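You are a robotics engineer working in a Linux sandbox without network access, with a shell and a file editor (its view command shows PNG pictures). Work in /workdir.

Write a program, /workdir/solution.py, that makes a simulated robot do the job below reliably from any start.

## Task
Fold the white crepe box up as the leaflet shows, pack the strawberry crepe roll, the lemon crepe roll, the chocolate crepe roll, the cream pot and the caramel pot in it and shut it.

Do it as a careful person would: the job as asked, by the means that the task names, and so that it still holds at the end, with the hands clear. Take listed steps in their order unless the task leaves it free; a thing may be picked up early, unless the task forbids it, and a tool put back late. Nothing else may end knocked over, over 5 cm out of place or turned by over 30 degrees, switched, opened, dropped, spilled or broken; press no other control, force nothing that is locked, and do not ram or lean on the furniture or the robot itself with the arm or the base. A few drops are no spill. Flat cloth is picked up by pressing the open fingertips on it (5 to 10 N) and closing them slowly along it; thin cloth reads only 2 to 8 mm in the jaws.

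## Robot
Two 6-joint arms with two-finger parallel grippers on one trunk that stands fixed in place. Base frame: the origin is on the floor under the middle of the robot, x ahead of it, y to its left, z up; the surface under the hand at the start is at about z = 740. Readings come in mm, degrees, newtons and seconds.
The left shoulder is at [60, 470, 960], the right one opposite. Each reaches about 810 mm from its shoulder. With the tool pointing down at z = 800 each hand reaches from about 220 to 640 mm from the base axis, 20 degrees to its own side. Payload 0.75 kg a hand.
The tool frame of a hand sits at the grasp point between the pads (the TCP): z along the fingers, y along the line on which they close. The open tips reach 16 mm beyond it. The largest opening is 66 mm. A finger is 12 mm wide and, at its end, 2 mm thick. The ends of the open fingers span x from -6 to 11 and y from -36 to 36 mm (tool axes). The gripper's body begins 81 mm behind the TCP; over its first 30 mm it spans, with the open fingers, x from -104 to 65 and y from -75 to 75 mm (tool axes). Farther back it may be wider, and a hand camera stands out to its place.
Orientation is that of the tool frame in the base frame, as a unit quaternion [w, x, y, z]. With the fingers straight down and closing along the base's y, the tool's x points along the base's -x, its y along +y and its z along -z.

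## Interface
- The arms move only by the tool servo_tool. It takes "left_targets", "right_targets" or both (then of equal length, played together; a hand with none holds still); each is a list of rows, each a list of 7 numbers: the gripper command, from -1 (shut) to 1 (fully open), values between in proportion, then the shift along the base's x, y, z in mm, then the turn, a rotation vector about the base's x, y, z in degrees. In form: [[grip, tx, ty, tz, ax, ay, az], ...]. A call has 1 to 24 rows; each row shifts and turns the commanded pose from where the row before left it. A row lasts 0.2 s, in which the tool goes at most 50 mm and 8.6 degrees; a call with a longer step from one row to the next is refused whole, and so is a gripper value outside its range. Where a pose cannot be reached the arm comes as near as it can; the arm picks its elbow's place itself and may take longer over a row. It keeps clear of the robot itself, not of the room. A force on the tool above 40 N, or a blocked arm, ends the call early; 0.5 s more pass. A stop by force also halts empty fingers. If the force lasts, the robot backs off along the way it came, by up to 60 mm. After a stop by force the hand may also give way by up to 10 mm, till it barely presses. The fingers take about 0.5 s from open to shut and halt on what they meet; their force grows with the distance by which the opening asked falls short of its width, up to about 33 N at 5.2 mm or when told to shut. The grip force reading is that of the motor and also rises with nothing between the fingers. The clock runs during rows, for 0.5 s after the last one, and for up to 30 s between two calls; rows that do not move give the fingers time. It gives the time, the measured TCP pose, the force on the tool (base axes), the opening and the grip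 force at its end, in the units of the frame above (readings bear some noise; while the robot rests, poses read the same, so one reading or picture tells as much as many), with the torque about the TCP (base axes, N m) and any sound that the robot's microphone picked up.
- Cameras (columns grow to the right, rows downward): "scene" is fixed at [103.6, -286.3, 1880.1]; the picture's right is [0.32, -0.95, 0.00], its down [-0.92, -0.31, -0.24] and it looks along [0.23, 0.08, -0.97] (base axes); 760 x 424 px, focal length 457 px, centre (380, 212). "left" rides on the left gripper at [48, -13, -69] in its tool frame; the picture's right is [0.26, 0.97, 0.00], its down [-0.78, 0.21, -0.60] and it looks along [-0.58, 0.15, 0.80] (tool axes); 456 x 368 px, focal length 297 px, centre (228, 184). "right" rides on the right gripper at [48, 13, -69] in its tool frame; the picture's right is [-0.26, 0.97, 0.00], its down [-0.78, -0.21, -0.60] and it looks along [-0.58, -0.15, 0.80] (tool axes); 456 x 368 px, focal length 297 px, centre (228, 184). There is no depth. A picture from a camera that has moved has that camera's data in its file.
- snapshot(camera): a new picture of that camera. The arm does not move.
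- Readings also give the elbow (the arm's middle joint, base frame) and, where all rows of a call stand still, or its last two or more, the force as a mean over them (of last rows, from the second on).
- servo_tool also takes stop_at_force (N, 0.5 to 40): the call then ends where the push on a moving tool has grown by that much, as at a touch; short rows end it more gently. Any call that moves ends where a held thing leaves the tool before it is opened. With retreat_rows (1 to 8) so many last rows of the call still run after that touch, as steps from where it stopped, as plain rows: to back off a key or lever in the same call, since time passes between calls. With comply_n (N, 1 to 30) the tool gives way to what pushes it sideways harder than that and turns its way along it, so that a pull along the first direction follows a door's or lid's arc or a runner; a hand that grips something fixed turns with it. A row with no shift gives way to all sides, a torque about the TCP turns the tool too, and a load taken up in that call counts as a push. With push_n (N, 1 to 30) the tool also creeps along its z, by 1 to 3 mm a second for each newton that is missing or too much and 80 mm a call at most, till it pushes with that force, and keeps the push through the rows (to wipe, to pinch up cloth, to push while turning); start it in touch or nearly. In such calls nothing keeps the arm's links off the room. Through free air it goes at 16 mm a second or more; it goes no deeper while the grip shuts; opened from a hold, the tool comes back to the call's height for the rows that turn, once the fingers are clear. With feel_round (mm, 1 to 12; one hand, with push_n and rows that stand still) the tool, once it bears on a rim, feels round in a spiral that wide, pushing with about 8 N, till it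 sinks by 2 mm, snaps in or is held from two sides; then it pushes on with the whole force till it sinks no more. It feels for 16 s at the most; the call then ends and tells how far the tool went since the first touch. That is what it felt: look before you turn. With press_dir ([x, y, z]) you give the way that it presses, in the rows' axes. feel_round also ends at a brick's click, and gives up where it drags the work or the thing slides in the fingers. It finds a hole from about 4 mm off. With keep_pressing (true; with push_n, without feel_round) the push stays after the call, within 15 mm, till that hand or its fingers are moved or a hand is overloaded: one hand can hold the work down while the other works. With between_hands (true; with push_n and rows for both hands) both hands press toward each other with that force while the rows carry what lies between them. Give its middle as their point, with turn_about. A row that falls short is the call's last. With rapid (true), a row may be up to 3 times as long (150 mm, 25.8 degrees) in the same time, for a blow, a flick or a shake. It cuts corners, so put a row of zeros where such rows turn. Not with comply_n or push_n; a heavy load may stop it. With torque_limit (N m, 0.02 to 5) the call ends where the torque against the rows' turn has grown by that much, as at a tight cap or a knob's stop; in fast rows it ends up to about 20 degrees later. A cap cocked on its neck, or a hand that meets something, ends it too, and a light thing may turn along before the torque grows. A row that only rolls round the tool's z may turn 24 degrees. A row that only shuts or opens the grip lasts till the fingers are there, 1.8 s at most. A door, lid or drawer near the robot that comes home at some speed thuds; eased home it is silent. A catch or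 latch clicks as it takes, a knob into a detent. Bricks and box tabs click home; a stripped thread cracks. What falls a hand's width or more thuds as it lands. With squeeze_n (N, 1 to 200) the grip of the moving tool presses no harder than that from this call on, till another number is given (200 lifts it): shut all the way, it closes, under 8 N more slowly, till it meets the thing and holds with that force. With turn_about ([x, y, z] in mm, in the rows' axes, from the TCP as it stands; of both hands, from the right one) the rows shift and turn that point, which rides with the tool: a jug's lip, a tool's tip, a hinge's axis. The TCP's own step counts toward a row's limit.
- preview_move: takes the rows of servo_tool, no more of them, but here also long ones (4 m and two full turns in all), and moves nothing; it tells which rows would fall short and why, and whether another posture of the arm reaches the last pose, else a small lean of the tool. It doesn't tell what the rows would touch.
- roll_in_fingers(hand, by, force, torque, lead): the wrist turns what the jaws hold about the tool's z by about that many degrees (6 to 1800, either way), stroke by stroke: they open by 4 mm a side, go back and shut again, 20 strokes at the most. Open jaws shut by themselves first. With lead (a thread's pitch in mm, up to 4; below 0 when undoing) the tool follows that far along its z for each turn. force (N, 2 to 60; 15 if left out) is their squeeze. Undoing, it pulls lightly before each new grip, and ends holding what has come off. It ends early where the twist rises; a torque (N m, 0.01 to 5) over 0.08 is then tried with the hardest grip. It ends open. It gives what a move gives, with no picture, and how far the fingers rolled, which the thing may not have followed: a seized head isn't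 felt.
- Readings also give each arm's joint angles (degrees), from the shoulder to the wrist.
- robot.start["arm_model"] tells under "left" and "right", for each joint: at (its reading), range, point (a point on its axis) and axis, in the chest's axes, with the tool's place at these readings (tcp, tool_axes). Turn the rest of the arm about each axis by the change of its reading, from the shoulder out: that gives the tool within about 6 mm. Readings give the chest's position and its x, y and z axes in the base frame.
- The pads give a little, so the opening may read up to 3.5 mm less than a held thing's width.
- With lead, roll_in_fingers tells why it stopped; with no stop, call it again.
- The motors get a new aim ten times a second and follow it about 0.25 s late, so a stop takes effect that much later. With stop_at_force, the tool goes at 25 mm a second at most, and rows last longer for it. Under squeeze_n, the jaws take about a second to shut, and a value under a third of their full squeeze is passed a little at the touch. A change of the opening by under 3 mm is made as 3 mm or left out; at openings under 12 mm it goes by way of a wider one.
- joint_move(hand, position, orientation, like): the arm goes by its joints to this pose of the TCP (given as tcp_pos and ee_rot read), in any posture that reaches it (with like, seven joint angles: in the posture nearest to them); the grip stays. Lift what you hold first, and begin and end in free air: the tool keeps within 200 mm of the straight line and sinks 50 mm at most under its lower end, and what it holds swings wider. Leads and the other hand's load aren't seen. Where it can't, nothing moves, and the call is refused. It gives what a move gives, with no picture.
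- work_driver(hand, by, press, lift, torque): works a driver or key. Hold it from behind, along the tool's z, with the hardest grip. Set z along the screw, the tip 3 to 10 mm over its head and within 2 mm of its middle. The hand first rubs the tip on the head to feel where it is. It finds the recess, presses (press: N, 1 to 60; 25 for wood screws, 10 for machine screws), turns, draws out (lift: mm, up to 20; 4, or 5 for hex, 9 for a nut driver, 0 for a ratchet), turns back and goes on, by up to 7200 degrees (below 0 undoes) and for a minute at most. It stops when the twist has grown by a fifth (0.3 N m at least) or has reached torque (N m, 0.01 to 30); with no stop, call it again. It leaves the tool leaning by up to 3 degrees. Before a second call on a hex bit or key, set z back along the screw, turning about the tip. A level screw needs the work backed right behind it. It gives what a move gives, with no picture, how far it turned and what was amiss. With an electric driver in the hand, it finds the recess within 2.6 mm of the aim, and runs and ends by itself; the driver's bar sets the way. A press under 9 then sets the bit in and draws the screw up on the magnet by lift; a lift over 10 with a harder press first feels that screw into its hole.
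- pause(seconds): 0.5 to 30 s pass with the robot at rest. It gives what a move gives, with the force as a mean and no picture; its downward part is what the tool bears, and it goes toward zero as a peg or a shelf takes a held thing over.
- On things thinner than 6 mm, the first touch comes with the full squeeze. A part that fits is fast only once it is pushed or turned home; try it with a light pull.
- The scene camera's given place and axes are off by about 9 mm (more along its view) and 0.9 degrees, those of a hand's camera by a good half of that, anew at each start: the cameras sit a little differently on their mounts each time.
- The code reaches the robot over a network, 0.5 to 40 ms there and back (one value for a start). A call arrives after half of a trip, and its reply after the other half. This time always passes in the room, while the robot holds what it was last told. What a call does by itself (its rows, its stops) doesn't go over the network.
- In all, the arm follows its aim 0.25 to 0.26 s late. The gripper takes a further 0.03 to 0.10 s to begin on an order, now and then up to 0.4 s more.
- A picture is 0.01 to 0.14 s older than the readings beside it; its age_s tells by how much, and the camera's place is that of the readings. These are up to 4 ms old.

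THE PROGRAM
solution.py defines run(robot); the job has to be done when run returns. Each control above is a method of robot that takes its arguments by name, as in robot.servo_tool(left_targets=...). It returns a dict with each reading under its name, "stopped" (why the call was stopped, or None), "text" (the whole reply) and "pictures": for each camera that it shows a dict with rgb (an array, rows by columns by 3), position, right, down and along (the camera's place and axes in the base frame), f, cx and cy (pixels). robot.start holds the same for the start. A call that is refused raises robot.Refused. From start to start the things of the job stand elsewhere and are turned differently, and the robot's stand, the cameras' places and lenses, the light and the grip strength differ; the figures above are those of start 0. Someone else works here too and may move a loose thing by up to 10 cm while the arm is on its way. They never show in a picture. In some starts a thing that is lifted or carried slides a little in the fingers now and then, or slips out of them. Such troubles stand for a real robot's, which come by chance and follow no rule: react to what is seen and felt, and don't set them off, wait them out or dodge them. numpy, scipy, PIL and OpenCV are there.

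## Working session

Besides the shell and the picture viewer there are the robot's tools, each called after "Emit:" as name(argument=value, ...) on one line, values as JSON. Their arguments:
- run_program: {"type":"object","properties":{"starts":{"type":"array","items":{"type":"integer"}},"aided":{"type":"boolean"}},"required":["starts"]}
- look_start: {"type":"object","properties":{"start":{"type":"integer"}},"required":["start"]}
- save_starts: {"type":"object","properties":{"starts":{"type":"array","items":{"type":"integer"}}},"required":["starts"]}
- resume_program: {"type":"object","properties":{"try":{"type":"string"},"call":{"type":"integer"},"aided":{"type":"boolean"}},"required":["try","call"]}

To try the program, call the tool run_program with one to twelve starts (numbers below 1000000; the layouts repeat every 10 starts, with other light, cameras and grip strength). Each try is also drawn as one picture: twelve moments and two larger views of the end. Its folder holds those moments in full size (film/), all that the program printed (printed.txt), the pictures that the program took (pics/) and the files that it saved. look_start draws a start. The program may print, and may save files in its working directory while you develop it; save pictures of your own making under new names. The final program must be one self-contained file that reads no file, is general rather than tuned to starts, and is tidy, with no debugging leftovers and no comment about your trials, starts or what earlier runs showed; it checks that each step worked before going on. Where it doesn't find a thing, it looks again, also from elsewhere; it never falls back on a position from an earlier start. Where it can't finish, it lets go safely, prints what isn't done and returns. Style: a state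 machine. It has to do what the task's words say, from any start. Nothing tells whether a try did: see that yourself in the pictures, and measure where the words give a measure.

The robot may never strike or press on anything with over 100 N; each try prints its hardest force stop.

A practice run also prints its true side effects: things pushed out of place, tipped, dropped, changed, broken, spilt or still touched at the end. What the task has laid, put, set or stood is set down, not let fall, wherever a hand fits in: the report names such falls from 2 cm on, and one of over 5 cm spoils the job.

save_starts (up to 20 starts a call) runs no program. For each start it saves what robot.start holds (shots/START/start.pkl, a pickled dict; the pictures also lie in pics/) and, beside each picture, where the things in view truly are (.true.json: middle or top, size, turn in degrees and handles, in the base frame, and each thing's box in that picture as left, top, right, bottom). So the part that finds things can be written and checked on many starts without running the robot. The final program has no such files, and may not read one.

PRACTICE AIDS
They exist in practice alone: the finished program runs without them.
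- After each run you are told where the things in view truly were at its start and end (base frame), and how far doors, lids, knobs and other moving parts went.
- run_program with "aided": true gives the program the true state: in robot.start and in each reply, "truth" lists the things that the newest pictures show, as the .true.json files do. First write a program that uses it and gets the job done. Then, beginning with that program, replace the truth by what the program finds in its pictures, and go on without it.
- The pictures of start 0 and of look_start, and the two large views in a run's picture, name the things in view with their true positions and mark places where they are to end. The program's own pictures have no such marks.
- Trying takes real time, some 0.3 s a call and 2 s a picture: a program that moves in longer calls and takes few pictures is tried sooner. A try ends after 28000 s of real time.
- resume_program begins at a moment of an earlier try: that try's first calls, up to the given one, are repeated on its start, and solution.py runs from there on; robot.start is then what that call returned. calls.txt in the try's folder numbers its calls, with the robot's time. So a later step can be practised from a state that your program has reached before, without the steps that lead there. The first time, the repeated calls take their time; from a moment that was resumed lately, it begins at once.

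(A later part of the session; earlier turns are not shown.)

Emit:
run_program(starts=[0,1,2,3,4,15,16,27,8,9,30,19], aided=true)

```text
start 0: the program ran to its end; ended at 685 s after 477 calls; force stops 1, the hardest at 40 N; side effects: none; picture: runs/105_start0/film.png
truly, at the start (base frame, mm): white crepe box middle [397.0, 154.0, 741.0], turned 178.0 degrees; strawberry crepe roll middle [451.0, 466.0, 750.0], turned -32.0 degrees; white crepe box inside top [397.0, 152.0, 743.0], turned 178.0 degrees; lemon crepe roll middle [654.0, 356.0, 750.0], turned -144.0 degrees; chocolate crepe roll middle [624.0, -430.0, 750.0], turned -144.0 degrees; cream pot middle [348.0, -395.0, 750.0], turned -99.0 degrees; caramel pot middle [328.0, -513.0, 750.0], turned -80.0 degrees; white crepe box right lid wing middle [271.0, -107.0, 741.0], turned to 0.0 degrees (shut 90.0, open 0.0); white crepe box lid middle [389.0, -107.0, 741.0], turned to 0.0 degrees (shut 90.0, open 0.0); white crepe box lid flap middle [385.0, -231.0, 741.0], turned to 0.0 degrees (shut 90.0, open 0.0); white crepe box right side middle [269.0, 158.0, 741.0], turned to 0.0 degrees (shut 90.0, open 0.0); white crepe box right front ear middle [273.0, 290.0, 741.0], turned to -0.0 degrees (shut 90.0, open 0.0); white crepe box front wall middle [401.0, 287.0, 741.0], turned to -0.0 degrees (shut 90.0, open 0.0); white crepe box right back ear middle [265.0, 25.0, 741.0], turned to 0.0 degrees (shut 90.0, open 0.0); white crepe box back wall middle [393.0, 21.0, 741.0], turned to -0.0 degrees (shut 90.0, open 0.0); white crepe box left lid wing middle [507.0, -115.0, 741.0], turned to 0.0 degrees (shut 90.0, open 0.0)
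truly, at the end (base frame, mm): white crepe box middle [377.0, -9.0, 741.0], turned -179.0 degrees; strawberry crepe roll middle [451.0, 466.0, 750.0], turned -32.0 degrees; white crepe box inside top [377.0, -11.0, 743.0], turned -179.0 degrees; lemon crepe roll middle [546.0, 475.0, 750.0], turned -60.0 degrees; chocolate crepe roll middle [542.0, -528.0, 750.0], turned 177.0 degrees; cream pot middle [415.0, -507.0, 750.0], turned -119.0 degrees; caramel pot middle [328.0, -513.0, 750.0], turned -80.0 degrees; white crepe box right lid wing middle [264.0, -276.0, 742.0], turned to 0.2 degrees (shut 90.0, open 0.0); white crepe box right back ear middle [304.0, -118.0, 771.0], turned to 82.1 degrees (shut 90.0, open 0.0); white crepe box right front ear middle [301.0, 96.0, 771.0], turned to 83.8 degrees (shut 90.0, open 0.0); white crepe box right side middle [273.0, -11.0, 768.0], turned to 84.6 degrees (shut 90.0, open 0.0); white crepe box inner wall middle [374.0, 183.0, 748.0], turned to 14.5 degrees (shut 90.0, open 0.0); white crepe box lid middle [382.0, -270.0, 741.0], turned to -0.0 degrees (shut 90.0, open 0.0); white crepe box wall top middle [375.0, 154.0, 742.0], turned to -1.2 degrees (shut 90.0, open 0.0); white crepe box front wall middle [375.0, 124.0, 742.0], turned to 0.3 degrees (shut 90.0, open 0.0); white crepe box back wall middle [380.0, -142.0, 741.0], turned to 0.0 degrees (shut 90.0, open 0.0)
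truly, parts that move: white crepe box right lid wing turns from 90 (shut) to 0 (open) degrees: 0 at the start, 0 to 0.2 on the way, 0.2 at the end; white crepe box lid turns from 90 (shut) to 0 (open) degrees: 0 at the start, -0.1 to 0.3 on the way, -0 at the end; white crepe box lid flap turns from 90 (shut) to 0 (open) degrees: 0 at the start, 0 to 0.1 on the way, 0.1 at the end; white crepe box right side turns from 90 (shut) to 0 (open) degrees: 0 at the start, 0 to 142.1 on the way, 84.6 at the end; white crepe box right front ear turns from 90 (shut) to 0 (open) degrees: -0 at the start, -13 to 158.8 on the way, 83.8 at the end; white crepe box front wall turns from 90 (shut) to 0 (open) degrees: -0 at the start, -0.2 to 0.9 on the way, 0.3 at the end; white crepe box right back ear turns from 90 (shut) to 0 (open) degrees: 0 at the start, -1.7 to 155.8 on the way, 82.1 at the end; white crepe box back wall turns from 90 (shut) to 0 (open) degrees: -0 at the start, -1.5 to 0.6 on the way, 0 at the end

start 1: the program ran to its end; ended at 802 s after 563 calls; force stops 1, the hardest at 40 N; side effects: none; picture: runs/105_start1/film.png
truly, at the start (base frame, mm): white crepe box middle [487.0, -20.0, 741.0], turned -178.0 degrees; strawberry crepe roll middle [384.0, 328.0, 750.0], turned -49.0 degrees; white crepe box inside top [487.0, -22.0, 743.0], turned -178.0 degrees; lemon crepe roll middle [609.0, 349.0, 750.0], turned -95.0 degrees; chocolate crepe roll middle [735.0, -402.0, 750.0], turned 110.0 degrees; cream pot middle [339.0, -415.0, 750.0], turned -160.0 degrees; caramel pot middle [585.0, -493.0, 750.0], turned 176.0 degrees; white crepe box right lid wing middle [378.0, -289.0, 741.0], turned to 0.0 degrees (shut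 90.0, open 0.0); white crepe box lid middle [496.0, -281.0, 741.0], turned to 0.0 degrees (shut 90.0, open 0.0); white crepe box right front ear middle [354.0, 108.0, 741.0], turned to -0.0 degrees (shut 90.0, open 0.0); white crepe box right back ear middle [363.0, -157.0, 741.0], turned to 0.0 degrees (shut 90.0, open 0.0); white crepe box lid flap middle [500.0, -405.0, 741.0], turned to 0.0 degrees (shut 90.0, open 0.0); white crepe box back wall middle [491.0, -153.0, 741.0], turned to -0.0 degrees (shut 90.0, open 0.0); white crepe box right side middle [358.0, -25.0, 741.0], turned to 0.0 degrees (shut 90.0, open 0.0); white crepe box left lid wing middle [614.0, -281.0, 741.0], turned to 0.0 degrees (shut 90.0, open 0.0); white crepe box front wall middle [482.0, 113.0, 741.0], turned to -0.0 degrees (shut 90.0, open 0.0)
truly, at the end (base frame, mm): white crepe box middle [374.0, -8.0, 741.0], turned 180.0 degrees; strawberry crepe roll middle [416.0, 439.0, 750.0], turned 0.0 degrees; white crepe box inside top [374.0, -10.0, 743.0], turned 180.0 degrees; lemon crepe roll middle [544.0, 482.0, 750.0], turned -91.0 degrees; chocolate crepe roll middle [735.0, -402.0, 750.0], turned 110.0 degrees; cream pot middle [353.0, -524.0, 750.0], turned -101.0 degrees; caramel pot middle [585.0, -493.0, 750.0], turned 176.0 degrees; white crepe box right lid wing middle [256.0, -273.0, 742.0], turned to 0.5 degrees (shut 90.0, open 0.0); white crepe box right back ear middle [299.0, -115.0, 771.0], turned to 82.5 degrees (shut 90.0, open 0.0); white crepe box right front ear middle [299.0, 98.0, 771.0], turned to 84.0 degrees (shut 90.0, open 0.0); white crepe box right side middle [270.0, -8.0, 768.0], turned to 84.7 degrees (shut 90.0, open 0.0); white crepe box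 lid middle [374.0, -269.0, 742.0], turned to -0.1 degrees (shut 90.0, open 0.0); white crepe box back wall middle [374.0, -141.0, 742.0], turned to 0.1 degrees (shut 90.0, open 0.0); white crepe box wall top middle [374.0, 135.0, 783.0], turned to 45.1 degrees (shut 90.0, open 0.0); white crepe box inner wall middle [374.0, 111.0, 794.0], turned to 71.2 degrees (shut 90.0, open 0.0); white crepe box lid flap middle [374.0, -393.0, 742.0], turned to 0.5 degrees (shut 90.0, open 0.0)
truly, parts that move: white crepe box right lid wing turns from 90 (shut) to 0 (open) degrees: 0 at the start, 0 to 0.5 on the way, 0.5 at the end; white crepe box lid turns from 90 (shut) to 0 (open) degrees: 0 at the start, -1.1 to 2.4 on the way, -0.1 at the end; white crepe box right front ear turns from 90 (shut) to 0 (open) degrees: -0 at the start, -10.4 to 154.8 on the way, 84 at the end; white crepe box right back ear turns from 90 (shut) to 0 (open) degrees: 0 at the start, -1 to 156.8 on the way, 82.5 at the end; white crepe box lid flap turns from 90 (shut) to 0 (open) degrees: 0 at the start, 0 to 0.5 on the way, 0.5 at the end; white crepe box back wall turns from 90 (shut) to 0 (open) degrees: -0 at the start, -2.1 to 1.9 on the way, 0.1 at the end; white crepe box right side turns from 90 (shut) to 0 (open) degrees: 0 at the start, -0.1 to 140.9 on the way, 84.7 at the end; white crepe box left lid wing turns from 90 (shut) to 0 (open) degrees: 0 at the start, 0 to 0.7 on the way, 0.6 at the end

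start 2: the program ran to its end; ended at 817 s after 541 calls; force stops 1, the hardest at 41 N; side effects: none; picture: runs/105_start2/film.png
truly, at the start (base frame, mm): white crepe box middle [447.0, -49.0, 741.0], turned 2.0 degrees; strawberry crepe roll middle [435.0, 433.0, 750.0], turned -143.0 degrees; lemon crepe roll middle [591.0, 417.0, 750.0], turned -131.0 degrees; chocolate crepe roll middle [347.0, -393.0, 750.0], turned -29.0 degrees; cream pot middle [344.0, -538.0, 750.0], turned 166.0 degrees; caramel pot middle [474.0, -521.0, 750.0], turned -147.0 degrees; white crepe box left back ear middle [314.0, 79.0, 741.0], turned to 0.0 degrees (shut 90.0, open 0.0); white crepe box back wall middle [442.0, 85.0, 741.0], turned to -0.0 degrees (shut 90.0, open 0.0); white crepe box left lid wing middle [319.0, 212.0, 741.0], turned to 0.0 degrees (shut 90.0, open 0.0); white crepe box inner wall middle [455.0, -241.0, 741.0], turned to 0.0 degrees (shut 90.0, open 0.0); white crepe box left side middle [319.0, -54.0, 741.0], turned to 0.0 degrees (shut 90.0, open 0.0); white crepe box lid middle [437.0, 213.0, 741.0], turned to 0.0 degrees (shut 90.0, open 0.0); white crepe box wall top middle [454.0, -212.0, 741.0], turned to -0.0 degrees (shut 90.0, open 0.0); white crepe box front wall middle [453.0, -182.0, 741.0], turned to -0.0 degrees (shut 90.0, open 0.0); white crepe box left front ear middle [325.0, -186.0, 741.0], turned to -0.0 degrees (shut 90.0, open 0.0); white crepe box right front ear middle [580.0, -176.0, 741.0], turned to -0.0 degrees (shut 90.0, open 0.0)
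truly, at the end (base frame, mm): white crepe box middle [367.0, 23.0, 741.0], turned 3.0 degrees; strawberry crepe roll middle [423.0, 519.0, 750.0], turned -150.0 degrees; white crepe box inside top [367.0, 25.0, 743.0], turned 3.0 degrees; lemon crepe roll middle [527.0, 518.0, 750.0], turned -120.0 degrees; chocolate crepe roll middle [499.0, -447.0, 750.0], turned -1.0 degrees; cream pot middle [344.0, -538.0, 750.0], turned 166.0 degrees; caramel pot middle [474.0, -521.0, 750.0], turned -147.0 degrees; white crepe box left lid wing middle [237.0, 282.0, 742.0], turned to 0.3 degrees (shut 90.0, open 0.0); white crepe box left back ear middle [289.0, 127.0, 769.0], turned to 82.8 degrees (shut 90.0, open 0.0); white crepe box left side middle [265.0, 18.0, 768.0], turned to 88.4 degrees (shut 90.0, open 0.0); white crepe box lid middle [355.0, 284.0, 741.0], turned to -0.0 degrees (shut 90.0, open 0.0); white crepe box back wall middle [361.0, 156.0, 741.0], turned to 0.0 degrees (shut 90.0, open 0.0); white crepe box wall top middle [372.0, -80.0, 796.0], turned to 72.1 degrees (shut 90.0, open 0.0); white crepe box inner wall middle [372.0, -76.0, 770.0], turned to 106.7 degrees (shut 90.0, open 0.0); white crepe box lid flap middle [349.0, 408.0, 742.0], turned to 0.3 degrees (shut 90.0, open 0.0)
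truly, parts that move: white crepe box left back ear turns from 90 (shut) to 0 (open) degrees: 0 at the start, -1.1 to 156.9 on the way, 82.8 at the end; white crepe box back wall turns from 90 (shut) to 0 (open) degrees: -0 at the start, -3.1 to 1 on the way, 0 at the end; white crepe box left lid wing turns from 90 (shut) to 0 (open) degrees: 0 at the start, 0 to 0.4 on the way, 0.3 at the end; white crepe box inner wall turns from 90 (shut) to 0 (open) degrees: 0 at the start, -0.5 to 127.1 on the way, 106.7 at the end; white crepe box left side turns from 90 (shut) to 0 (open) degrees: 0 at the start, 0 to 141 on the way, 88.4 at the end; white crepe box lid turns from 90 (shut) to 0 (open) degrees: 0 at the start, -0.2 to 0.7 on the way, -0 at the end; white crepe box wall top turns from 90 (shut) to 0 (open) degrees: -0 at the start, -0.5 to 78.2 on the way, 72.1 at the end; white crepe box front wall turns from 90 (shut) to 0 (open) degrees: -0 at the start, -0.2 to 91 on the way, 89.8 at the end

start 3: the program ran to its end; ended at 852 s after 590 calls; force stops 1, the hardest at 40 N; side effects: none; picture: runs/105_start3/film.png
truly, at the start (base frame, mm): white crepe box middle [446.0, 94.0, 741.0], turned -174.0 degrees; strawberry crepe roll middle [510.0, 460.0, 750.0], turned 2.0 degrees; white crepe box inside top [446.0, 93.0, 743.0], turned -174.0 degrees; lemon crepe roll middle [376.0, 347.0, 750.0], turned 18.0 degrees; chocolate crepe roll middle [641.0, -338.0, 750.0], turned 161.0 degrees; cream pot middle [482.0, -394.0, 750.0], turned 10.0 degrees; caramel pot middle [545.0, -498.0, 750.0], turned -169.0 degrees; white crepe box right side middle [319.0, 81.0, 741.0], turned to 0.0 degrees (shut 90.0, open 0.0);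 white crepe box right back ear middle [332.0, -51.0, 741.0], turned to 0.0 degrees (shut 90.0, open 0.0); white crepe box right lid wing middle [356.0, -181.0, 741.0], turned to 0.0 degrees (shut 90.0, open 0.0); white crepe box right front ear middle [305.0, 213.0, 741.0], turned to -0.0 degrees (shut 90.0, open 0.0); white crepe box back wall middle [460.0, -38.0, 741.0], turned to -0.0 degrees (shut 90.0, open 0.0); white crepe box front wall middle [433.0, 227.0, 741.0], turned to -0.0 degrees (shut 90.0, open 0.0); white crepe box lid middle [473.0, -166.0, 741.0], turned to 0.0 degrees (shut 90.0, open 0.0); white crepe box wall top middle [430.0, 257.0, 741.0], turned to -0.0 degrees (shut 90.0, open 0.0); white crepe box inner wall middle [427.0, 286.0, 741.0], turned to 0.0 degrees (shut 90.0, open 0.0)
truly, at the end (base frame, mm): white crepe box middle [378.0, -7.0, 741.0], turned -180.0 degrees; strawberry crepe roll middle [510.0, 460.0, 750.0], turned 2.0 degrees; white crepe box inside top [378.0, -8.0, 743.0], turned -180.0 degrees; lemon crepe roll middle [375.0, 482.0, 750.0], turned 31.0 degrees; chocolate crepe roll middle [390.0, -603.0, 750.0], turned 180.0 degrees; cream pot middle [391.0, -504.0, 750.0], turned 40.0 degrees; caramel pot middle [545.0, -498.0, 750.0], turned -169.0 degrees; white crepe box right lid wing middle [261.0, -272.0, 742.0], turned to 0.1 degrees (shut 90.0, open 0.0); white crepe box right back ear middle [303.0, -114.0, 771.0], turned to 82.9 degrees (shut 90.0, open 0.0); white crepe box right front ear middle [302.0, 99.0, 771.0], turned to 85.7 degrees (shut 90.0, open 0.0); white crepe box inner wall middle [377.0, 114.0, 794.0], turned to 73.8 degrees (shut 90.0, open 0.0); white crepe box wall top middle [377.0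, 139.0, 782.0], turned to 42.6 degrees (shut 90.0, open 0.0); white crepe box right side middle [273.0, -7.0, 768.0], turned to 83.0 degrees (shut 90.0, open 0.0); white crepe box lid middle [379.0, -268.0, 742.0], turned to -0.1 degrees (shut 90.0, open 0.0); white crepe box front wall middle [377.0, 119.0, 760.0], turned to 43.7 degrees (shut 90.0, open 0.0); white crepe box back wall middle [378.0, -140.0, 742.0], turned to 0.1 degrees (shut 90.0, open 0.0)
truly, parts that move: white crepe box right side turns from 90 (shut) to 0 (open) degrees: 0 at the start, -0.2 to 138.3 on the way, 83 at the end; white crepe box right back ear turns from 90 (shut) to 0 (open) degrees: 0 at the start, -5.8 to 157.3 on the way, 82.9 at the end; white crepe box right lid wing turns from 90 (shut) to 0 (open) degrees: 0 at the start, 0 to 0.2 on the way, 0.1 at the end; white crepe box right front ear turns from 90 (shut) to 0 (open) degrees: -0 at the start, -1.1 to 157.3 on the way, 85.7 at the end; white crepe box back wall turns from 90 (shut) to 0 (open) degrees: -0 at the start, -2.1 to 0.6 on the way, 0.1 at the end; white crepe box front wall turns from 90 (shut) to 0 (open) degrees: -0 at the start, -0.2 to 90.7 on the way, 43.7 at the end; white crepe box lid turns from 90 (shut) to 0 (open) degrees: 0 at the start, -1 to 0.6 on the way, -0.1 at the end; white crepe box wall top turns from 90 (shut) to 0 (open) degrees: -0 at the start, -0.2 to 76.6 on the way, 42.6 at the end

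start 4: the program ran to its end; ended at 821 s after 552 calls; force stops 2, the hardest at 40 N; side effects: none; picture: runs/105_start4/film.png
truly, at the start (base frame, mm): white crepe box middle [465.0, 59.0, 741.0], turned -175.0 degrees; strawberry crepe roll middle [405.0, 439.0, 750.0], turned 113.0 degrees; white crepe box inside top [465.0, 57.0, 743.0], turned -175.0 degrees; lemon crepe roll middle [693.0, 336.0, 750.0], turned -178.0 degrees; chocolate crepe roll middle [404.0, -426.0, 750.0], turned -164.0 degrees; cream pot middle [303.0, -165.0, 750.0], turned -116.0 degrees; caramel pot middle [668.0, -333.0, 750.0], turned -6.0 degrees; white crepe box right front ear middle [325.0, 179.0, 741.0], turned to -0.0 degrees (shut 90.0, open 0.0); white crepe box right side middle [337.0, 47.0, 741.0], turned to 0.0 degrees (shut 90.0, open 0.0); white crepe box right back ear middle [350.0, -85.0, 741.0], turned to 0.0 degrees (shut 90.0, open 0.0); white crepe box front wall middle [452.0, 192.0, 741.0], turned to -0.0 degrees (shut 90.0, open 0.0); white crepe box wall top middle [449.0, 221.0, 741.0], turned to -0.0 degrees (shut 90.0, open 0.0); white crepe box inner wall middle [447.0, 250.0, 741.0], turned to 0.0 degrees (shut 90.0, open 0.0); white crepe box right lid wing middle [372.0, -216.0, 741.0], turned to 0.0 degrees (shut 90.0, open 0.0); white crepe box back wall middle [478.0, -74.0, 741.0], turned to -0.0 degrees (shut 90.0, open 0.0); white crepe box lid middle [490.0, -201.0, 741.0], turned to 0.0 degrees (shut 90.0, open 0.0)
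truly, at the end (base frame, mm): white crepe box middle [375.0, -17.0, 741.0], turned -176.0 degrees; strawberry crepe roll middle [409.0, 548.0, 750.0], turned 150.0 degrees; white crepe box inside top [376.0, -19.0, 743.0], turned -176.0 degrees; lemon crepe roll middle [693.0, 336.0, 750.0], turned -178.0 degrees; chocolate crepe roll middle [418.0, -557.0, 750.0], turned 60.0 degrees; cream pot middle [352.0, -519.0, 750.0], turned -176.0 degrees; caramel pot middle [668.0, -333.0, 750.0], turned -6.0 degrees; white crepe box right lid wing middle [275.0, -290.0, 742.0], turned to 0.1 degrees (shut 90.0, open 0.0); white crepe box right back ear middle [310.0, -128.0, 769.0], turned to 84.3 degrees (shut 90.0, open 0.0); white crepe box right side middle [273.0, -24.0, 768.0], turned to 88.4 degrees (shut 90.0, open 0.0); white crepe box wall top middle [369.0, 86.0, 796.0], turned to 71.4 degrees (shut 90.0, open 0.0); white crepe box front wall middle [368.0, 89.0, 768.0], turned to 89.8 degrees (shut 90.0, open 0.0); white crepe box inner wall middle [369.0, 82.0, 771.0], turned to 107.5 degrees (shut 90.0, open 0.0); white crepe box lid middle [393.0, -278.0, 741.0], turned to -0.0 degrees (shut 90.0, open 0.0); white crepe box back wall middle [384.0, -150.0, 741.0], turned to -0.0 degrees (shut 90.0, open 0.0); white crepe box lid flap middle [401.0, -401.0, 742.0], turned to 0.3 degrees (shut 90.0, open 0.0)
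truly, parts that move: white crepe box right front ear turns from 90 (shut) to 0 (open) degrees: -0 at the start, -10.6 to 154.6 on the way, 84.5 at the end; white crepe box right side turns from 90 (shut) to 0 (open) degrees: 0 at the start, -1.4 to 139.8 on the way, 88.4 at the end; white crepe box right back ear turns from 90 (shut) to 0 (open) degrees: 0 at the start, -1 to 156.8 on the way, 84.3 at the end; white crepe box front wall turns from 90 (shut) to 0 (open) degrees: -0 at the start, -0.2 to 90.5 on the way, 89.8 at the end; white crepe box wall top turns from 90 (shut) to 0 (open) degrees: -0 at the start, -0.2 to 78.2 on the way, 71.4 at the end; white crepe box inner wall turns from 90 (shut) to 0 (open) degrees: 0 at the start, -0.4 to 137.1 on the way, 107.5 at the end; white crepe box right lid wing turns from 90 (shut) to 0 (open) degrees: 0 at the start, 0 to 0.2 on the way, 0.1 at the end; white crepe box back wall turns from 90 (shut) to 0 (open) degrees: -0 at the start, -2.5 to 0.8 on the way, -0 at the end

start 15: the program ran to its end; ended at 1133 s after 731 calls; force stops 0; side effects: none; picture: runs/105_start15/film.png
truly, at the start (base frame, mm): white crepe box middle [403.0, 8.0, 741.0], turned 158.0 degrees; strawberry crepe roll middle [324.0, 419.0, 750.0], turned 125.0 degrees; white crepe box inside top [402.0, 6.0, 743.0], turned 158.0 degrees; lemon crepe roll middle [626.0, 372.0, 750.0], turned 5.0 degrees; chocolate crepe roll middle [392.0, -511.0, 750.0], turned 166.0 degrees; cream pot middle [566.0, -303.0, 750.0], turned -111.0 degrees; white crepe box right front ear middle [333.0, 179.0, 741.0], turned to -0.0 degrees (shut 90.0, open 0.0); white crepe box right side middle [284.0, 56.0, 741.0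], turned to 0.0 degrees (shut 90.0, open 0.0); white crepe box front wall middle [452.0, 131.0, 741.0], turned to -0.0 degrees (shut 90.0, open 0.0); white crepe box wall top middle [463.0, 159.0, 741.0], turned to -0.0 degrees (shut 90.0, open 0.0); white crepe box inner wall middle [474.0, 186.0, 741.0], turned to 0.0 degrees (shut 90.0, open 0.0); white crepe box right back ear middle [234.0, -67.0, 741.0], turned to 0.0 degrees (shut 90.0, open 0.0); white crepe box back wall middle [353.0, -116.0, 741.0], turned to -0.0 degrees (shut 90.0, open 0.0); white crepe box left front ear middle [571.0, 83.0, 741.0], turned to -0.0 degrees (shut 90.0, open 0.0); white crepe box left side middle [521.0, -40.0, 741.0], turned to 0.0 degrees (shut 90.0, open 0.0); leaflet middle [693.0, 71.0, 873.0], turned -86.0 degrees
truly, at the end (base frame, mm): white crepe box middle [370.0, -26.0, 741.0], turned 179.0 degrees; strawberry crepe roll middle [369.0, 517.0, 750.0], turned 149.0 degrees; white crepe box inside top [370.0, -27.0, 743.0], turned 179.0 degrees; lemon crepe roll middle [508.0, 452.0, 750.0], turned 29.0 degrees; chocolate crepe roll middle [392.0, -511.0, 750.0], turned 166.0 degrees; cream pot middle [519.0, -505.0, 750.0], turned 25.0 degrees; caramel pot middle [694.0, -282.0, 750.0], turned -39.0 degrees; white crepe box right lid wing middle [249.0, -289.0, 742.0], turned to 0.2 degrees (shut 90.0, open 0.0); white crepe box right back ear middle [296.0, -131.0, 769.0], turned to 83.5 degrees (shut 90.0, open 0.0); white crepe box lid middle [367.0, -287.0, 741.0], turned to -0.0 degrees (shut 90.0, open 0.0); white crepe box lid flap middle [365.0, -410.0, 742.0], turned to 0.2 degrees (shut 90.0, open 0.0); white crepe box wall top middle [372.0, 78.0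, 796.0], turned to 72.4 degrees (shut 90.0, open 0.0); white crepe box front wall middle [372.0, 81.0, 768.0], turned to 89.8 degrees (shut 90.0, open 0.0); white crepe box inner wall middle [372.0, 74.0, 770.0], turned to 106.5 degrees (shut 90.0, open 0.0); white crepe box back wall middle [369.0, -159.0, 741.0], turned to 0.0 degrees (shut 90.0, open 0.0); white crepe box right side middle [268.0, -24.0, 768.0], turned to 88.5 degrees (shut 90.0, open 0.0)
truly, parts that move: white crepe box right front ear turns from 90 (shut) to 0 (open) degrees: -0 at the start, -11.8 to 158 on the way, 89.6 at the end; white crepe box right side turns from 90 (shut) to 0 (open) degrees: 0 at the start, 0 to 141.6 on the way, 88.5 at the end; white crepe box front wall turns from 90 (shut) to 0 (open) degrees: -0 at the start, -0.2 to 90.5 on the way, 89.8 at the end; white crepe box wall top turns from 90 (shut) to 0 (open) degrees: -0 at the start, -0.6 to 78.1 on the way, 72.4 at the end; white crepe box inner wall turns from 90 (shut) to 0 (open) degrees: 0 at the start, -0.5 to 127.8 on the way, 106.5 at the end; white crepe box right back ear turns from 90 (shut) to 0 (open) degrees: 0 at the start, -1.1 to 158.1 on the way, 83.5 at the end; white crepe box back wall turns from 90 (shut) to 0 (open) degrees: -0 at the start, -2.8 to 0.9 on the way, 0 at the end; white crepe box left front ear turns from 90 (shut) to 0 (open) degrees: -0 at the start, -12.3 to 159.8 on the way, 84.4 at the end

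start 16: the program ran to its end; ended at 266 s after 158 calls; force stops 0; side effects: none; picture: runs/105_start16/film.png
truly, at the start (base frame, mm): white crepe box middle [437.0, 29.0, 741.0], turned 175.0 degrees; strawberry crepe roll middle [337.0, 269.0, 750.0], turned 62.0 degrees; white crepe box inside top [437.0, 28.0, 743.0], turned 175.0 degrees; lemon crepe roll middle [552.0, 361.0, 750.0], turned 165.0 degrees; chocolate crepe roll middle [591.0, -384.0, 750.0], turned -9.0 degrees; cream pot middle [582.0, -525.0, 750.0], turned -39.0 degrees; caramel pot middle [444.0, -480.0, 750.0], turned -56.0 degrees; white crepe box right side middle [310.0, 41.0, 741.0], turned to 0.0 degrees (shut 90.0, open 0.0); white crepe box right front ear middle [322.0, 173.0, 741.0], turned to -0.0 degrees (shut 90.0, open 0.0); white crepe box front wall middle [449.0, 162.0, 741.0], turned to -0.0 degrees (shut 90.0, open 0.0); white crepe box wall top middle [452.0, 192.0, 741.0], turned to -0.0 degrees (shut 90.0, open 0.0); white crepe box right back ear middle [298.0, -91.0, 741.0], turned to 0.0 degrees (shut 90.0, open 0.0); white crepe box right lid wing middle [296.0, -224.0, 741.0], turned to 0.0 degrees (shut 90.0, open 0.0); white crepe box lid middle [414.0, -231.0, 741.0], turned to 0.0 degrees (shut 90.0, open 0.0); white crepe box inner wall middle [455.0, 221.0, 741.0], turned to 0.0 degrees (shut 90.0, open 0.0); white crepe box back wall middle [425.0, -103.0, 741.0], turned to -0.0 degrees (shut 90.0, open 0.0)
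truly, at the end (base frame, mm): white crepe box middle [437.0, 29.0, 741.0], turned 175.0 degrees; strawberry crepe roll middle [395.0, 460.0, 750.0], turned 31.0 degrees; white crepe box inside top [437.0, 28.0, 743.0], turned 175.0 degrees; lemon crepe roll middle [552.0, 361.0, 750.0], turned 165.0 degrees; chocolate crepe roll middle [591.0, -384.0, 750.0], turned -9.0 degrees; cream pot middle [582.0, -525.0, 750.0], turned -39.0 degrees; caramel pot middle [444.0, -480.0, 750.0], turned -56.0 degrees; white crepe box right front ear middle [322.0, 173.0, 741.0], turned to -0.0 degrees (shut 90.0, open 0.0); white crepe box right lid wing middle [296.0, -224.0, 741.0], turned to 0.0 degrees (shut 90.0, open 0.0); white crepe box right back ear middle [298.0, -91.0, 741.0], turned to 0.0 degrees (shut 90.0, open 0.0); white crepe box right side middle [310.0, 41.0, 741.0], turned to 0.0 degrees (shut 90.0, open 0.0); white crepe box inner wall middle [455.0, 221.0, 741.0], turned to 0.0 degrees (shut 90.0, open 0.0); white crepe box wall top middle [452.0, 192.0, 741.0], turned to -0.0 degrees (shut 90.0, open 0.0); white crepe box lid middle [414.0, -231.0, 741.0], turned to 0.0 degrees (shut 90.0, open 0.0); white crepe box front wall middle [449.0, 162.0, 741.0], turned to -0.0 degrees (shut 90.0, open 0.0); white crepe box lid flap middle [403.0, -354.0, 741.0], turned to 0.0 degrees (shut 90.0, open 0.0)
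truly, parts that move: white crepe box right side turns from 90 (shut) to 0 (open) degrees: 0 at the start, 0 to 0 on the way, 0 at the end; white crepe box right front ear turns from 90 (shut) to 0 (open) degrees: -0 at the start, -0 to -0 on the way, -0 at the end; white crepe box front wall turns from 90 (shut) to 0 (open) degrees: -0 at the start, -0 to -0 on the way, -0 at the end; white crepe box wall top turns from 90 (shut) to 0 (open) degrees: -0 at the start, -0 to -0 on the way, -0 at the end; white crepe box right back ear turns from 90 (shut) to 0 (open) degrees: 0 at the start, 0 to 0 on the way, 0 at the end; white crepe box right lid wing turns from 90 (shut) to 0 (open) degrees: 0 at the start, 0 to 0 on the way, 0 at the end; white crepe box lid turns from 90 (shut) to 0 (open) degrees: 0 at the start, 0 to 0 on the way, 0 at the end; white crepe box inner wall turns from 90 (shut) to 0 (open) degrees: 0 at the start, 0 to 0 on the way, 0 at the end

start 27: the program ran to its end; ended at 1575 s after 1156 calls; force stops 0; side effects: none; picture: runs/105_start27/film.png
truly, at the start (base frame, mm): white crepe box middle [382.0, 119.0, 741.0], turned -178.0 degrees; strawberry crepe roll middle [368.0, 434.0, 750.0], turned 124.0 degrees; white crepe box inside top [382.0, 118.0, 743.0], turned -178.0 degrees; lemon crepe roll middle [658.0, 469.0, 750.0], turned 116.0 degrees; chocolate crepe roll middle [541.0, -427.0, 750.0], turned -160.0 degrees; cream pot middle [376.0, -387.0, 750.0], turned -77.0 degrees; caramel pot middle [307.0, -403.0, 750.0], turned -171.0 degrees; white crepe box front wall middle [377.0, 253.0, 741.0], turned to -0.0 degrees (shut 90.0, open 0.0); white crepe box wall top middle [376.0, 282.0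, 741.0], turned to -0.0 degrees (shut 90.0, open 0.0); white crepe box left side middle [510.0, 124.0, 741.0], turned to 0.0 degrees (shut 90.0, open 0.0); white crepe box right side middle [254.0, 114.0, 741.0], turned to 0.0 degrees (shut 90.0, open 0.0); white crepe box inner wall middle [375.0, 312.0, 741.0], turned to 0.0 degrees (shut 90.0, open 0.0); white crepe box left front ear middle [505.0, 257.0, 741.0], turned to -0.0 degrees (shut 90.0, open 0.0); white crepe box right front ear middle [249.0, 247.0, 741.0], turned to -0.0 degrees (shut 90.0, open 0.0); white crepe box back wall middle [387.0, -14.0, 741.0], turned to -0.0 degrees (shut 90.0, open 0.0); white crepe box left back ear middle [515.0, -8.0, 741.0], turned to 0.0 degrees (shut 90.0, open 0.0)
truly, at the end (base frame, mm): white crepe box middle [364.0, -3.0, 741.0], turned -179.0 degrees; strawberry crepe roll middle [368.0, 434.0, 750.0], turned 124.0 degrees; white crepe box inside top [365.0, -5.0, 743.0], turned -179.0 degrees; lemon crepe roll middle [658.0, 469.0, 750.0], turned 116.0 degrees; chocolate crepe roll middle [384.0, -583.0, 750.0], turned -178.0 degrees; cream pot middle [453.0, -502.0, 750.0], turned -62.0 degrees; caramel pot middle [330.0, -500.0, 750.0], turned -170.0 degrees; white crepe box right lid wing middle [252.0, -271.0, 742.0], turned to 0.2 degrees (shut 90.0, open 0.0); white crepe box lid flap middle [373.0, -388.0, 742.0], turned to 0.2 degrees (shut 90.0, open 0.0); white crepe box lid middle [370.0, -264.0, 741.0], turned to -0.0 degrees (shut 90.0, open 0.0); white crepe box inner wall middle [361.0, 176.0, 764.0], turned to 60.9 degrees (shut 90.0, open 0.0); white crepe box right front ear middle [288.0, 102.0, 770.0], turned to 83.8 degrees (shut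 90.0, open 0.0); white crepe box wall top middle [361.0, 160.0, 742.0], turned to -1.4 degrees (shut 90.0, open 0.0); white crepe box right back ear middle [292.0, -110.0, 770.0], turned to 85.3 degrees (shut 90.0, open 0.0); white crepe box front wall middle [362.0, 130.0, 742.0], turned to 0.2 degrees (shut 90.0, open 0.0); white crepe box left lid wing middle [488.0, -265.0, 742.0], turned to 0.3 degrees (shut 90.0, open 0.0)
truly, parts that move: white crepe box front wall turns from 90 (shut) to 0 (open) degrees: -0 at the start, -0.2 to 1.2 on the way, 0.2 at the end; white crepe box wall top turns from 90 (shut) to 0 (open) degrees: -0 at the start, -1.8 to 9.3 on the way, -1.4 at the end; white crepe box left side turns from 90 (shut) to 0 (open) degrees: 0 at the start, 0 to 137.3 on the way, 82.1 at the end; white crepe box right side turns from 90 (shut) to 0 (open) degrees: 0 at the start, 0 to 142.6 on the way, 85.1 at the end; white crepe box inner wall turns from 90 (shut) to 0 (open) degrees: 0 at the start, 0 to 138.8 on the way, 60.9 at the end; white crepe box left front ear turns from 90 (shut) to 0 (open) degrees: -0 at the start, -4.1 to 159.8 on the way, 83.9 at the end; white crepe box right front ear turns from 90 (shut) to 0 (open) degrees: -0 at the start, -14 to 159.1 on the way, 83.8 at the end; white crepe box back wall turns from 90 (shut) to 0 (open) degrees: -0 at the start, -1.4 to 0.3 on the way, 0 at the end

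start 8: the program ran to its end; ended at 810 s after 550 calls; force stops 1, the hardest at 40 N; side effects: none; picture: runs/105_start8/film.png
truly, at the start (base frame, mm): white crepe box middle [338.0, 122.0, 741.0], turned 162.0 degrees; strawberry crepe roll middle [322.0, 466.0, 750.0], turned -99.0 degrees; white crepe box inside top [338.0, 120.0, 743.0], turned 162.0 degrees; lemon crepe roll middle [511.0, 485.0, 750.0], turned 174.0 degrees; chocolate crepe roll middle [416.0, -287.0, 750.0], turned -11.0 degrees; cream pot middle [601.0, -288.0, 750.0], turned 13.0 degrees; caramel pot middle [353.0, -364.0, 750.0], turned -43.0 degrees; white crepe box front wall middle [380.0, 249.0, 741.0], turned to -0.0 degrees (shut 90.0, open 0.0); white crepe box wall top middle [389.0, 277.0, 741.0], turned to -0.0 degrees (shut 90.0, open 0.0); white crepe box left side middle [460.0, 82.0, 741.0], turned to 0.0 degrees (shut 90.0, open 0.0); white crepe box left front ear middle [501.0, 208.0, 741.0], turned to -0.0 degrees (shut 90.0, open 0.0); white crepe box inner wall middle [398.0, 305.0, 741.0], turned to -0.0 degrees (shut 90.0, open 0.0); white crepe box right side middle [217.0, 162.0, 741.0], turned to 0.0 degrees (shut 90.0, open 0.0); white crepe box right front ear middle [258.0, 288.0, 741.0], turned to -0.0 degrees (shut 90.0, open 0.0); white crepe box back wall middle [297.0, -5.0, 741.0], turned to -0.0 degrees (shut 90.0, open 0.0); white crepe box left back ear middle [419.0, -44.0, 741.0], turned to 0.0 degrees (shut 90.0, open 0.0)
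truly, at the end (base frame, mm): white crepe box middle [384.0, -4.0, 741.0], turned -170.0 degrees; strawberry crepe roll middle [322.0, 466.0, 750.0], turned -99.0 degrees; white crepe box inside top [385.0, -6.0, 743.0], turned -170.0 degrees; lemon crepe roll middle [511.0, 485.0, 750.0], turned 174.0 degrees; chocolate crepe roll middle [340.0, -501.0, 750.0], turned 1.0 degrees; cream pot middle [461.0, -502.0, 750.0], turned -17.0 degrees; caramel pot middle [339.0, -576.0, 750.0], turned -92.0 degrees; white crepe box right lid wing middle [315.0, -286.0, 742.0], turned to 0.9 degrees (shut 90.0, open 0.0); white crepe box right front ear middle [292.0, 87.0, 770.0], turned to 84.3 degrees (shut 90.0, open 0.0); white crepe box right back ear middle [330.0, -122.0, 770.0], turned to 83.9 degrees (shut 90.0, open 0.0); white crepe box wall top middle [360.0, 132.0, 787.0], turned to 41.1 degrees (shut 90.0, open 0.0); white crepe box inner wall middle [364.0, 106.0, 796.0], turned to 74.2 degrees (shut 90.0, open 0.0); white crepe box right side middle [283.0, -23.0, 768.0], turned to 85.9 degrees (shut 90.0, open 0.0); white crepe box front wall middle [363.0, 116.0, 763.0], turned to 53.0 degrees (shut 90.0, open 0.0); white crepe box back wall middle [408.0, -136.0, 741.0], turned to -0.0 degrees (shut 90.0, open 0.0); white crepe box lid middle [431.0, -262.0, 741.0], turned to 0.0 degrees (shut 90.0, open 0.0)
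truly, parts that move: white crepe box front wall turns from 90 (shut) to 0 (open) degrees: -0 at the start, -0.2 to 90.7 on the way, 53 at the end; white crepe box wall top turns from 90 (shut) to 0 (open) degrees: -0 at the start, -0.1 to 77.2 on the way, 41.1 at the end; white crepe box left side turns from 90 (shut) to 0 (open) degrees: 0 at the start, 0 to 137.8 on the way, 85.9 at the end; white crepe box left front ear turns from 90 (shut) to 0 (open) degrees: -0 at the start, -4.9 to 160.2 on the way, 84.3 at the end; white crepe box inner wall turns from 90 (shut) to 0 (open) degrees: -0 at the start, -0.5 to 132.9 on the way, 74.2 at the end; white crepe box right side turns from 90 (shut) to 0 (open) degrees: 0 at the start, 0 to 139.7 on the way, 85.9 at the end; white crepe box right front ear turns from 90 (shut) to 0 (open) degrees: -0 at the start, -7.8 to 154.3 on the way, 84.3 at the end; white crepe box back wall turns from 90 (shut) to 0 (open) degrees: -0 at the start, -3.9 to 0.7 on the way, -0 at the end

start 9: the program ran to its end; ended at 871 s after 591 calls; force stops 2, the hardest at 40 N; side effects: none; picture: runs/105_start9/film.png
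truly, at the start (base frame, mm): white crepe box middle [373.0, 83.0, 741.0], turned 152.0 degrees; strawberry crepe roll middle [439.0, 422.0, 750.0], turned -106.0 degrees; white crepe box inside top [372.0, 81.0, 743.0], turned 152.0 degrees; lemon crepe roll middle [619.0, 268.0, 750.0], turned 172.0 degrees; chocolate crepe roll middle [421.0, -328.0, 750.0], turned -69.0 degrees; cream pot middle [417.0, -511.0, 750.0], turned 27.0 degrees; caramel pot middle [573.0, -483.0, 750.0], turned -40.0 degrees; white crepe box left lid wing middle [355.0, -207.0, 741.0], turned to 0.0 degrees (shut 90.0, open 0.0); white crepe box left back ear middle [425.0, -94.0, 741.0], turned to 0.0 degrees (shut 90.0, open 0.0); white crepe box lid middle [252.0, -149.0, 741.0], turned to 0.0 degrees (shut 90.0, open 0.0); white crepe box right side middle [259.0, 142.0, 741.0], turned to 0.0 degrees (shut 90.0, open 0.0); white crepe box back wall middle [311.0, -35.0, 741.0], turned to -0.0 degrees (shut 90.0, open 0.0); white crepe box lid flap middle [194.0, -258.0, 741.0], turned to 0.0 degrees (shut 90.0, open 0.0); white crepe box front wall middle [434.0, 201.0, 741.0], turned to -0.0 degrees (shut 90.0, open 0.0); white crepe box right front ear middle [320.0, 260.0, 741.0], turned to -0.0 degrees (shut 90.0, open 0.0); white crepe box right back ear middle [198.0, 25.0, 741.0], turned to 0.0 degrees (shut 90.0, open 0.0)
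truly, at the end (base frame, mm): white crepe box middle [397.0, 4.0, 742.0], turned -171.0 degrees; strawberry crepe roll middle [329.0, 459.0, 750.0], turned 29.0 degrees; white crepe box inside top [397.0, 2.0, 743.0], turned -171.0 degrees; lemon crepe roll middle [706.0, 285.0, 750.0], turned 172.0 degrees; chocolate crepe roll middle [288.0, -500.0, 750.0], turned -180.0 degrees; cream pot middle [417.0, -511.0, 750.0], turned 27.0 degrees; caramel pot middle [573.0, -483.0, 750.0], turned -40.0 degrees; white crepe box right lid wing middle [319.0, -275.0, 742.0], turned to 1.4 degrees (shut 90.0, open 0.0); white crepe box right front ear middle [307.0, 99.0, 771.0], turned to 82.7 degrees (shut 90.0, open 0.0); white crepe box right back ear middle [338.0, -113.0, 771.0], turned to 81.8 degrees (shut 90.0, open 0.0); white crepe box wall top middle [376.0, 143.0, 787.0], turned to 24.7 degrees (shut 90.0, open 0.0); white crepe box inner wall middle [380.0, 120.0, 801.0], turned to 78.5 degrees (shut 90.0, open 0.0); white crepe box right side middle [294.0, -11.0, 768.0], turned to 84.0 degrees (shut 90.0, open 0.0); white crepe box front wall middle [379.0, 126.0, 763.0], turned to 52.0 degrees (shut 90.0, open 0.0); white crepe box lid middle [436.0, -254.0, 741.0], turned to 0.0 degrees (shut 90.0, open 0.0); white crepe box back wall middle [417.0, -128.0, 742.0], turned to -0.0 degrees (shut 90.0, open 0.0)
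truly, parts that move: white crepe box left lid wing turns from 90 (shut) to 0 (open) degrees: 0 at the start, 0 to 1.1 on the way, 0.8 at the end; white crepe box left back ear turns from 90 (shut) to 0 (open) degrees: 0 at the start, -6.9 to 158.6 on the way, 83.4 at the end; white crepe box lid turns from 90 (shut) to 0 (open) degrees: 0 at the start, -0.2 to 0.2 on the way, 0 at the end; white crepe box right side turns from 90 (shut) to 0 (open) degrees: 0 at the start, 0 to 140.3 on the way, 84 at the end; white crepe box back wall turns from 90 (shut) to 0 (open) degrees: -0 at the start, -3 to 0.9 on the way, -0 at the end; white crepe box lid flap turns from 90 (shut) to 0 (open) degrees: 0 at the start, 0 to 0.3 on the way, 0.2 at the end; white crepe box front wall turns from 90 (shut) to 0 (open) degrees: -0 at the start, -0.2 to 90.5 on the way, 52 at the end; white crepe box right front ear turns from 90 (shut) to 0 (open) degrees: -0 at the start, -9.1 to 155 on the way, 82.7 at the end

start 30: the program ran to its end; ended at 995 s after 589 calls; force stops 0; side effects: none; picture: runs/105_start30/film.png
truly, at the start (base frame, mm): white crepe box middle [397.0, 154.0, 741.0], turned 178.0 degrees; strawberry crepe roll middle [451.0, 466.0, 750.0], turned -32.0 degrees; white crepe box inside top [397.0, 152.0, 743.0], turned 178.0 degrees; lemon crepe roll middle [654.0, 356.0, 750.0], turned -144.0 degrees; chocolate crepe roll middle [624.0, -430.0, 750.0], turned -144.0 degrees; cream pot middle [348.0, -395.0, 750.0], turned -99.0 degrees; caramel pot middle [328.0, -513.0, 750.0], turned -80.0 degrees; white crepe box lid flap middle [385.0, -231.0, 741.0], turned to 0.0 degrees (shut 90.0, open 0.0); white crepe box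 lid middle [389.0, -107.0, 741.0], turned to 0.0 degrees (shut 90.0, open 0.0); white crepe box right side middle [269.0, 158.0, 741.0], turned to 0.0 degrees (shut 90.0, open 0.0); white crepe box right lid wing middle [271.0, -107.0, 741.0], turned to 0.0 degrees (shut 90.0, open 0.0); white crepe box back wall middle [393.0, 21.0, 741.0], turned to -0.0 degrees (shut 90.0, open 0.0); white crepe box right back ear middle [265.0, 25.0, 741.0], turned to 0.0 degrees (shut 90.0, open 0.0); white crepe box left lid wing middle [507.0, -115.0, 741.0], turned to 0.0 degrees (shut 90.0, open 0.0); white crepe box front wall middle [401.0, 287.0, 741.0], turned to -0.0 degrees (shut 90.0, open 0.0); white crepe box right front ear middle [273.0, 290.0, 741.0], turned to -0.0 degrees (shut 90.0, open 0.0)
truly, at the end (base frame, mm): white crepe box middle [366.0, -42.0, 741.0], turned -180.0 degrees; strawberry crepe roll middle [451.0, 466.0, 750.0], turned -32.0 degrees; white crepe box inside top [366.0, -43.0, 743.0], turned -180.0 degrees; lemon crepe roll middle [654.0, 356.0, 750.0], turned -144.0 degrees; chocolate crepe roll middle [715.0, -458.0, 750.0], turned -143.0 degrees; cream pot middle [398.0, -587.0, 750.0], turned -170.0 degrees; caramel pot middle [328.0, -513.0, 750.0], turned -80.0 degrees; white crepe box right lid wing middle [249.0, -307.0, 742.0], turned to 0.1 degrees (shut 90.0, open 0.0); white crepe box right back ear middle [291.0, -148.0, 771.0], turned to 83.9 degrees (shut 90.0, open 0.0); white crepe box lid middle [367.0, -303.0, 741.0], turned to -0.0 degrees (shut 90.0, open 0.0); white crepe box back wall middle [367.0, -175.0, 741.0], turned to 0.0 degrees (shut 90.0, open 0.0); white crepe box right side middle [262.0, -42.0,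 768.0], turned to 83.6 degrees (shut 90.0, open 0.0); white crepe box lid flap middle [368.0, -426.0, 742.0], turned to 0.2 degrees (shut 90.0, open 0.0); white crepe box right front ear middle [290.0, 64.0, 771.0], turned to 84.0 degrees (shut 90.0, open 0.0); white crepe box left back ear middle [441.0, -148.0, 770.0], turned to 83.8 degrees (shut 90.0, open 0.0); white crepe box wall top middle [366.0, 97.0, 787.0], turned to 42.5 degrees (shut 90.0, open 0.0)
truly, parts that move: white crepe box lid flap turns from 90 (shut) to 0 (open) degrees: 0 at the start, 0 to 0.2 on the way, 0.2 at the end; white crepe box lid turns from 90 (shut) to 0 (open) degrees: 0 at the start, -0.9 to 0.8 on the way, -0 at the end; white crepe box right side turns from 90 (shut) to 0 (open) degrees: 0 at the start, 0 to 139.6 on the way, 83.6 at the end; white crepe box right lid wing turns from 90 (shut) to 0 (open) degrees: 0 at the start, 0 to 0.1 on the way, 0.1 at the end; white crepe box back wall turns from 90 (shut) to 0 (open) degrees: -0 at the start, -2 to 0.8 on the way, 0 at the end; white crepe box right back ear turns from 90 (shut) to 0 (open) degrees: 0 at the start, -2.3 to 157.7 on the way, 83.9 at the end; white crepe box left lid wing turns from 90 (shut) to 0 (open) degrees: 0 at the start, 0 to 0.5 on the way, 0.4 at the end; white crepe box front wall turns from 90 (shut) to 0 (open) degrees: -0 at the start, -0.2 to 90.6 on the way, 52 at the end

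start 19: the program ran to its end; ended at 971 s after 672 calls; force stops 3, the hardest at 40 N; side effects: none; picture: runs/105_start19/film.png
truly, at the start (base frame, mm): white crepe box middle [373.0, 83.0, 741.0], turned 152.0 degrees; strawberry crepe roll middle [439.0, 422.0, 750.0], turned -106.0 degrees; white crepe box inside top [372.0, 81.0, 743.0], turned 152.0 degrees; lemon crepe roll middle [619.0, 268.0, 750.0], turned 172.0 degrees; chocolate crepe roll middle [421.0, -328.0, 750.0], turned -69.0 degrees; cream pot middle [417.0, -511.0, 750.0], turned 27.0 degrees; white crepe box left lid wing middle [355.0, -207.0, 741.0], turned to 0.0 degrees (shut 90.0, open 0.0); white crepe box left back ear middle [425.0, -94.0, 741.0], turned to 0.0 degrees (shut 90.0, open 0.0); white crepe box lid middle [252.0, -149.0, 741.0], turned to 0.0 degrees (shut 90.0, open 0.0); white crepe box back wall middle [311.0, -35.0, 741.0], turned to -0.0 degrees (shut 90.0, open 0.0); white crepe box lid flap middle [194.0, -258.0, 741.0], turned to 0.0 degrees (shut 90.0, open 0.0); white crepe box right side middle [259.0, 142.0, 741.0], turned to 0.0 degrees (shut 90.0, open 0.0); white crepe box left side middle [486.0, 24.0, 741.0], turned to 0.0 degrees (shut 90.0, open 0.0); white crepe box right front ear middle [320.0, 260.0, 741.0], turned to -0.0 degrees (shut 90.0, open 0.0); white crepe box front wall middle [434.0, 201.0, 741.0], turned to -0.0 degrees (shut 90.0, open 0.0); white crepe box wall top middle [448.0, 228.0, 741.0], turned to -0.0 degrees (shut 90.0, open 0.0)
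truly, at the end (base frame, mm): white crepe box middle [373.0, -10.0, 741.0], turned -179.0 degrees; strawberry crepe roll middle [511.0, 483.0, 750.0], turned 120.0 degrees; white crepe box inside top [373.0, -12.0, 743.0], turned -179.0 degrees; lemon crepe roll middle [333.0, 460.0, 750.0], turned 23.0 degrees; chocolate crepe roll middle [290.0, -502.0, 750.0], turned 180.0 degrees; cream pot middle [417.0, -511.0, 750.0], turned 27.0 degrees; caramel pot middle [573.0, -483.0, 750.0], turned -40.0 degrees; white crepe box right lid wing middle [259.0, -277.0, 742.0], turned to 0.7 degrees (shut 90.0, open 0.0); white crepe box right back ear middle [299.0, -119.0, 771.0], turned to 81.2 degrees (shut 90.0, open 0.0); white crepe box lid middle [377.0, -272.0, 742.0], turned to -0.0 degrees (shut 90.0, open 0.0); white crepe box back wall middle [375.0, -144.0, 742.0], turned to 0.0 degrees (shut 90.0, open 0.0); white crepe box lid flap middle [379.0, -395.0, 742.0], turned to 0.3 degrees (shut 90.0, open 0.0); white crepe box right front ear middle [296.0, 93.0, 772.0], turned to 87.0 degrees (shut 90.0, open 0.0); white crepe box right side middle [268.0, -12.0, 768.0], turned to 82.7 degrees (shut 90.0, open 0.0); white crepe box left back ear middle [450.0, -115.0, 771.0], turned to 84.6 degrees (shut 90.0, open 0.0); white crepe box wall top middle [371.0, 132.0, 784.0], turned to 43.4 degrees (shut 90.0, open 0.0)
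truly, parts that move: white crepe box left lid wing turns from 90 (shut) to 0 (open) degrees: 0 at the start, 0 to 1.3 on the way, 0.9 at the end; white crepe box left back ear turns from 90 (shut) to 0 (open) degrees: 0 at the start, -2.3 to 159.8 on the way, 84.6 at the end; white crepe box lid turns from 90 (shut) to 0 (open) degrees: 0 at the start, -0.3 to 0.8 on the way, -0 at the end; white crepe box back wall turns from 90 (shut) to 0 (open) degrees: -0 at the start, -2.9 to 1.6 on the way, 0 at the end; white crepe box lid flap turns from 90 (shut) to 0 (open) degrees: 0 at the start, 0 to 0.4 on the way, 0.3 at the end; white crepe box right side turns from 90 (shut) to 0 (open) degrees: 0 at the start, 0 to 137.7 on the way, 82.7 at the end; white crepe box left side turns from 90 (shut) to 0 (open) degrees: 0 at the start, 0 to 136 on the way, 83.7 at the end; white crepe box right front ear turns from 90 (shut) to 0 (open) degrees: -0 at the start, -4.8 to 156.9 on the way, 87 at the end
```

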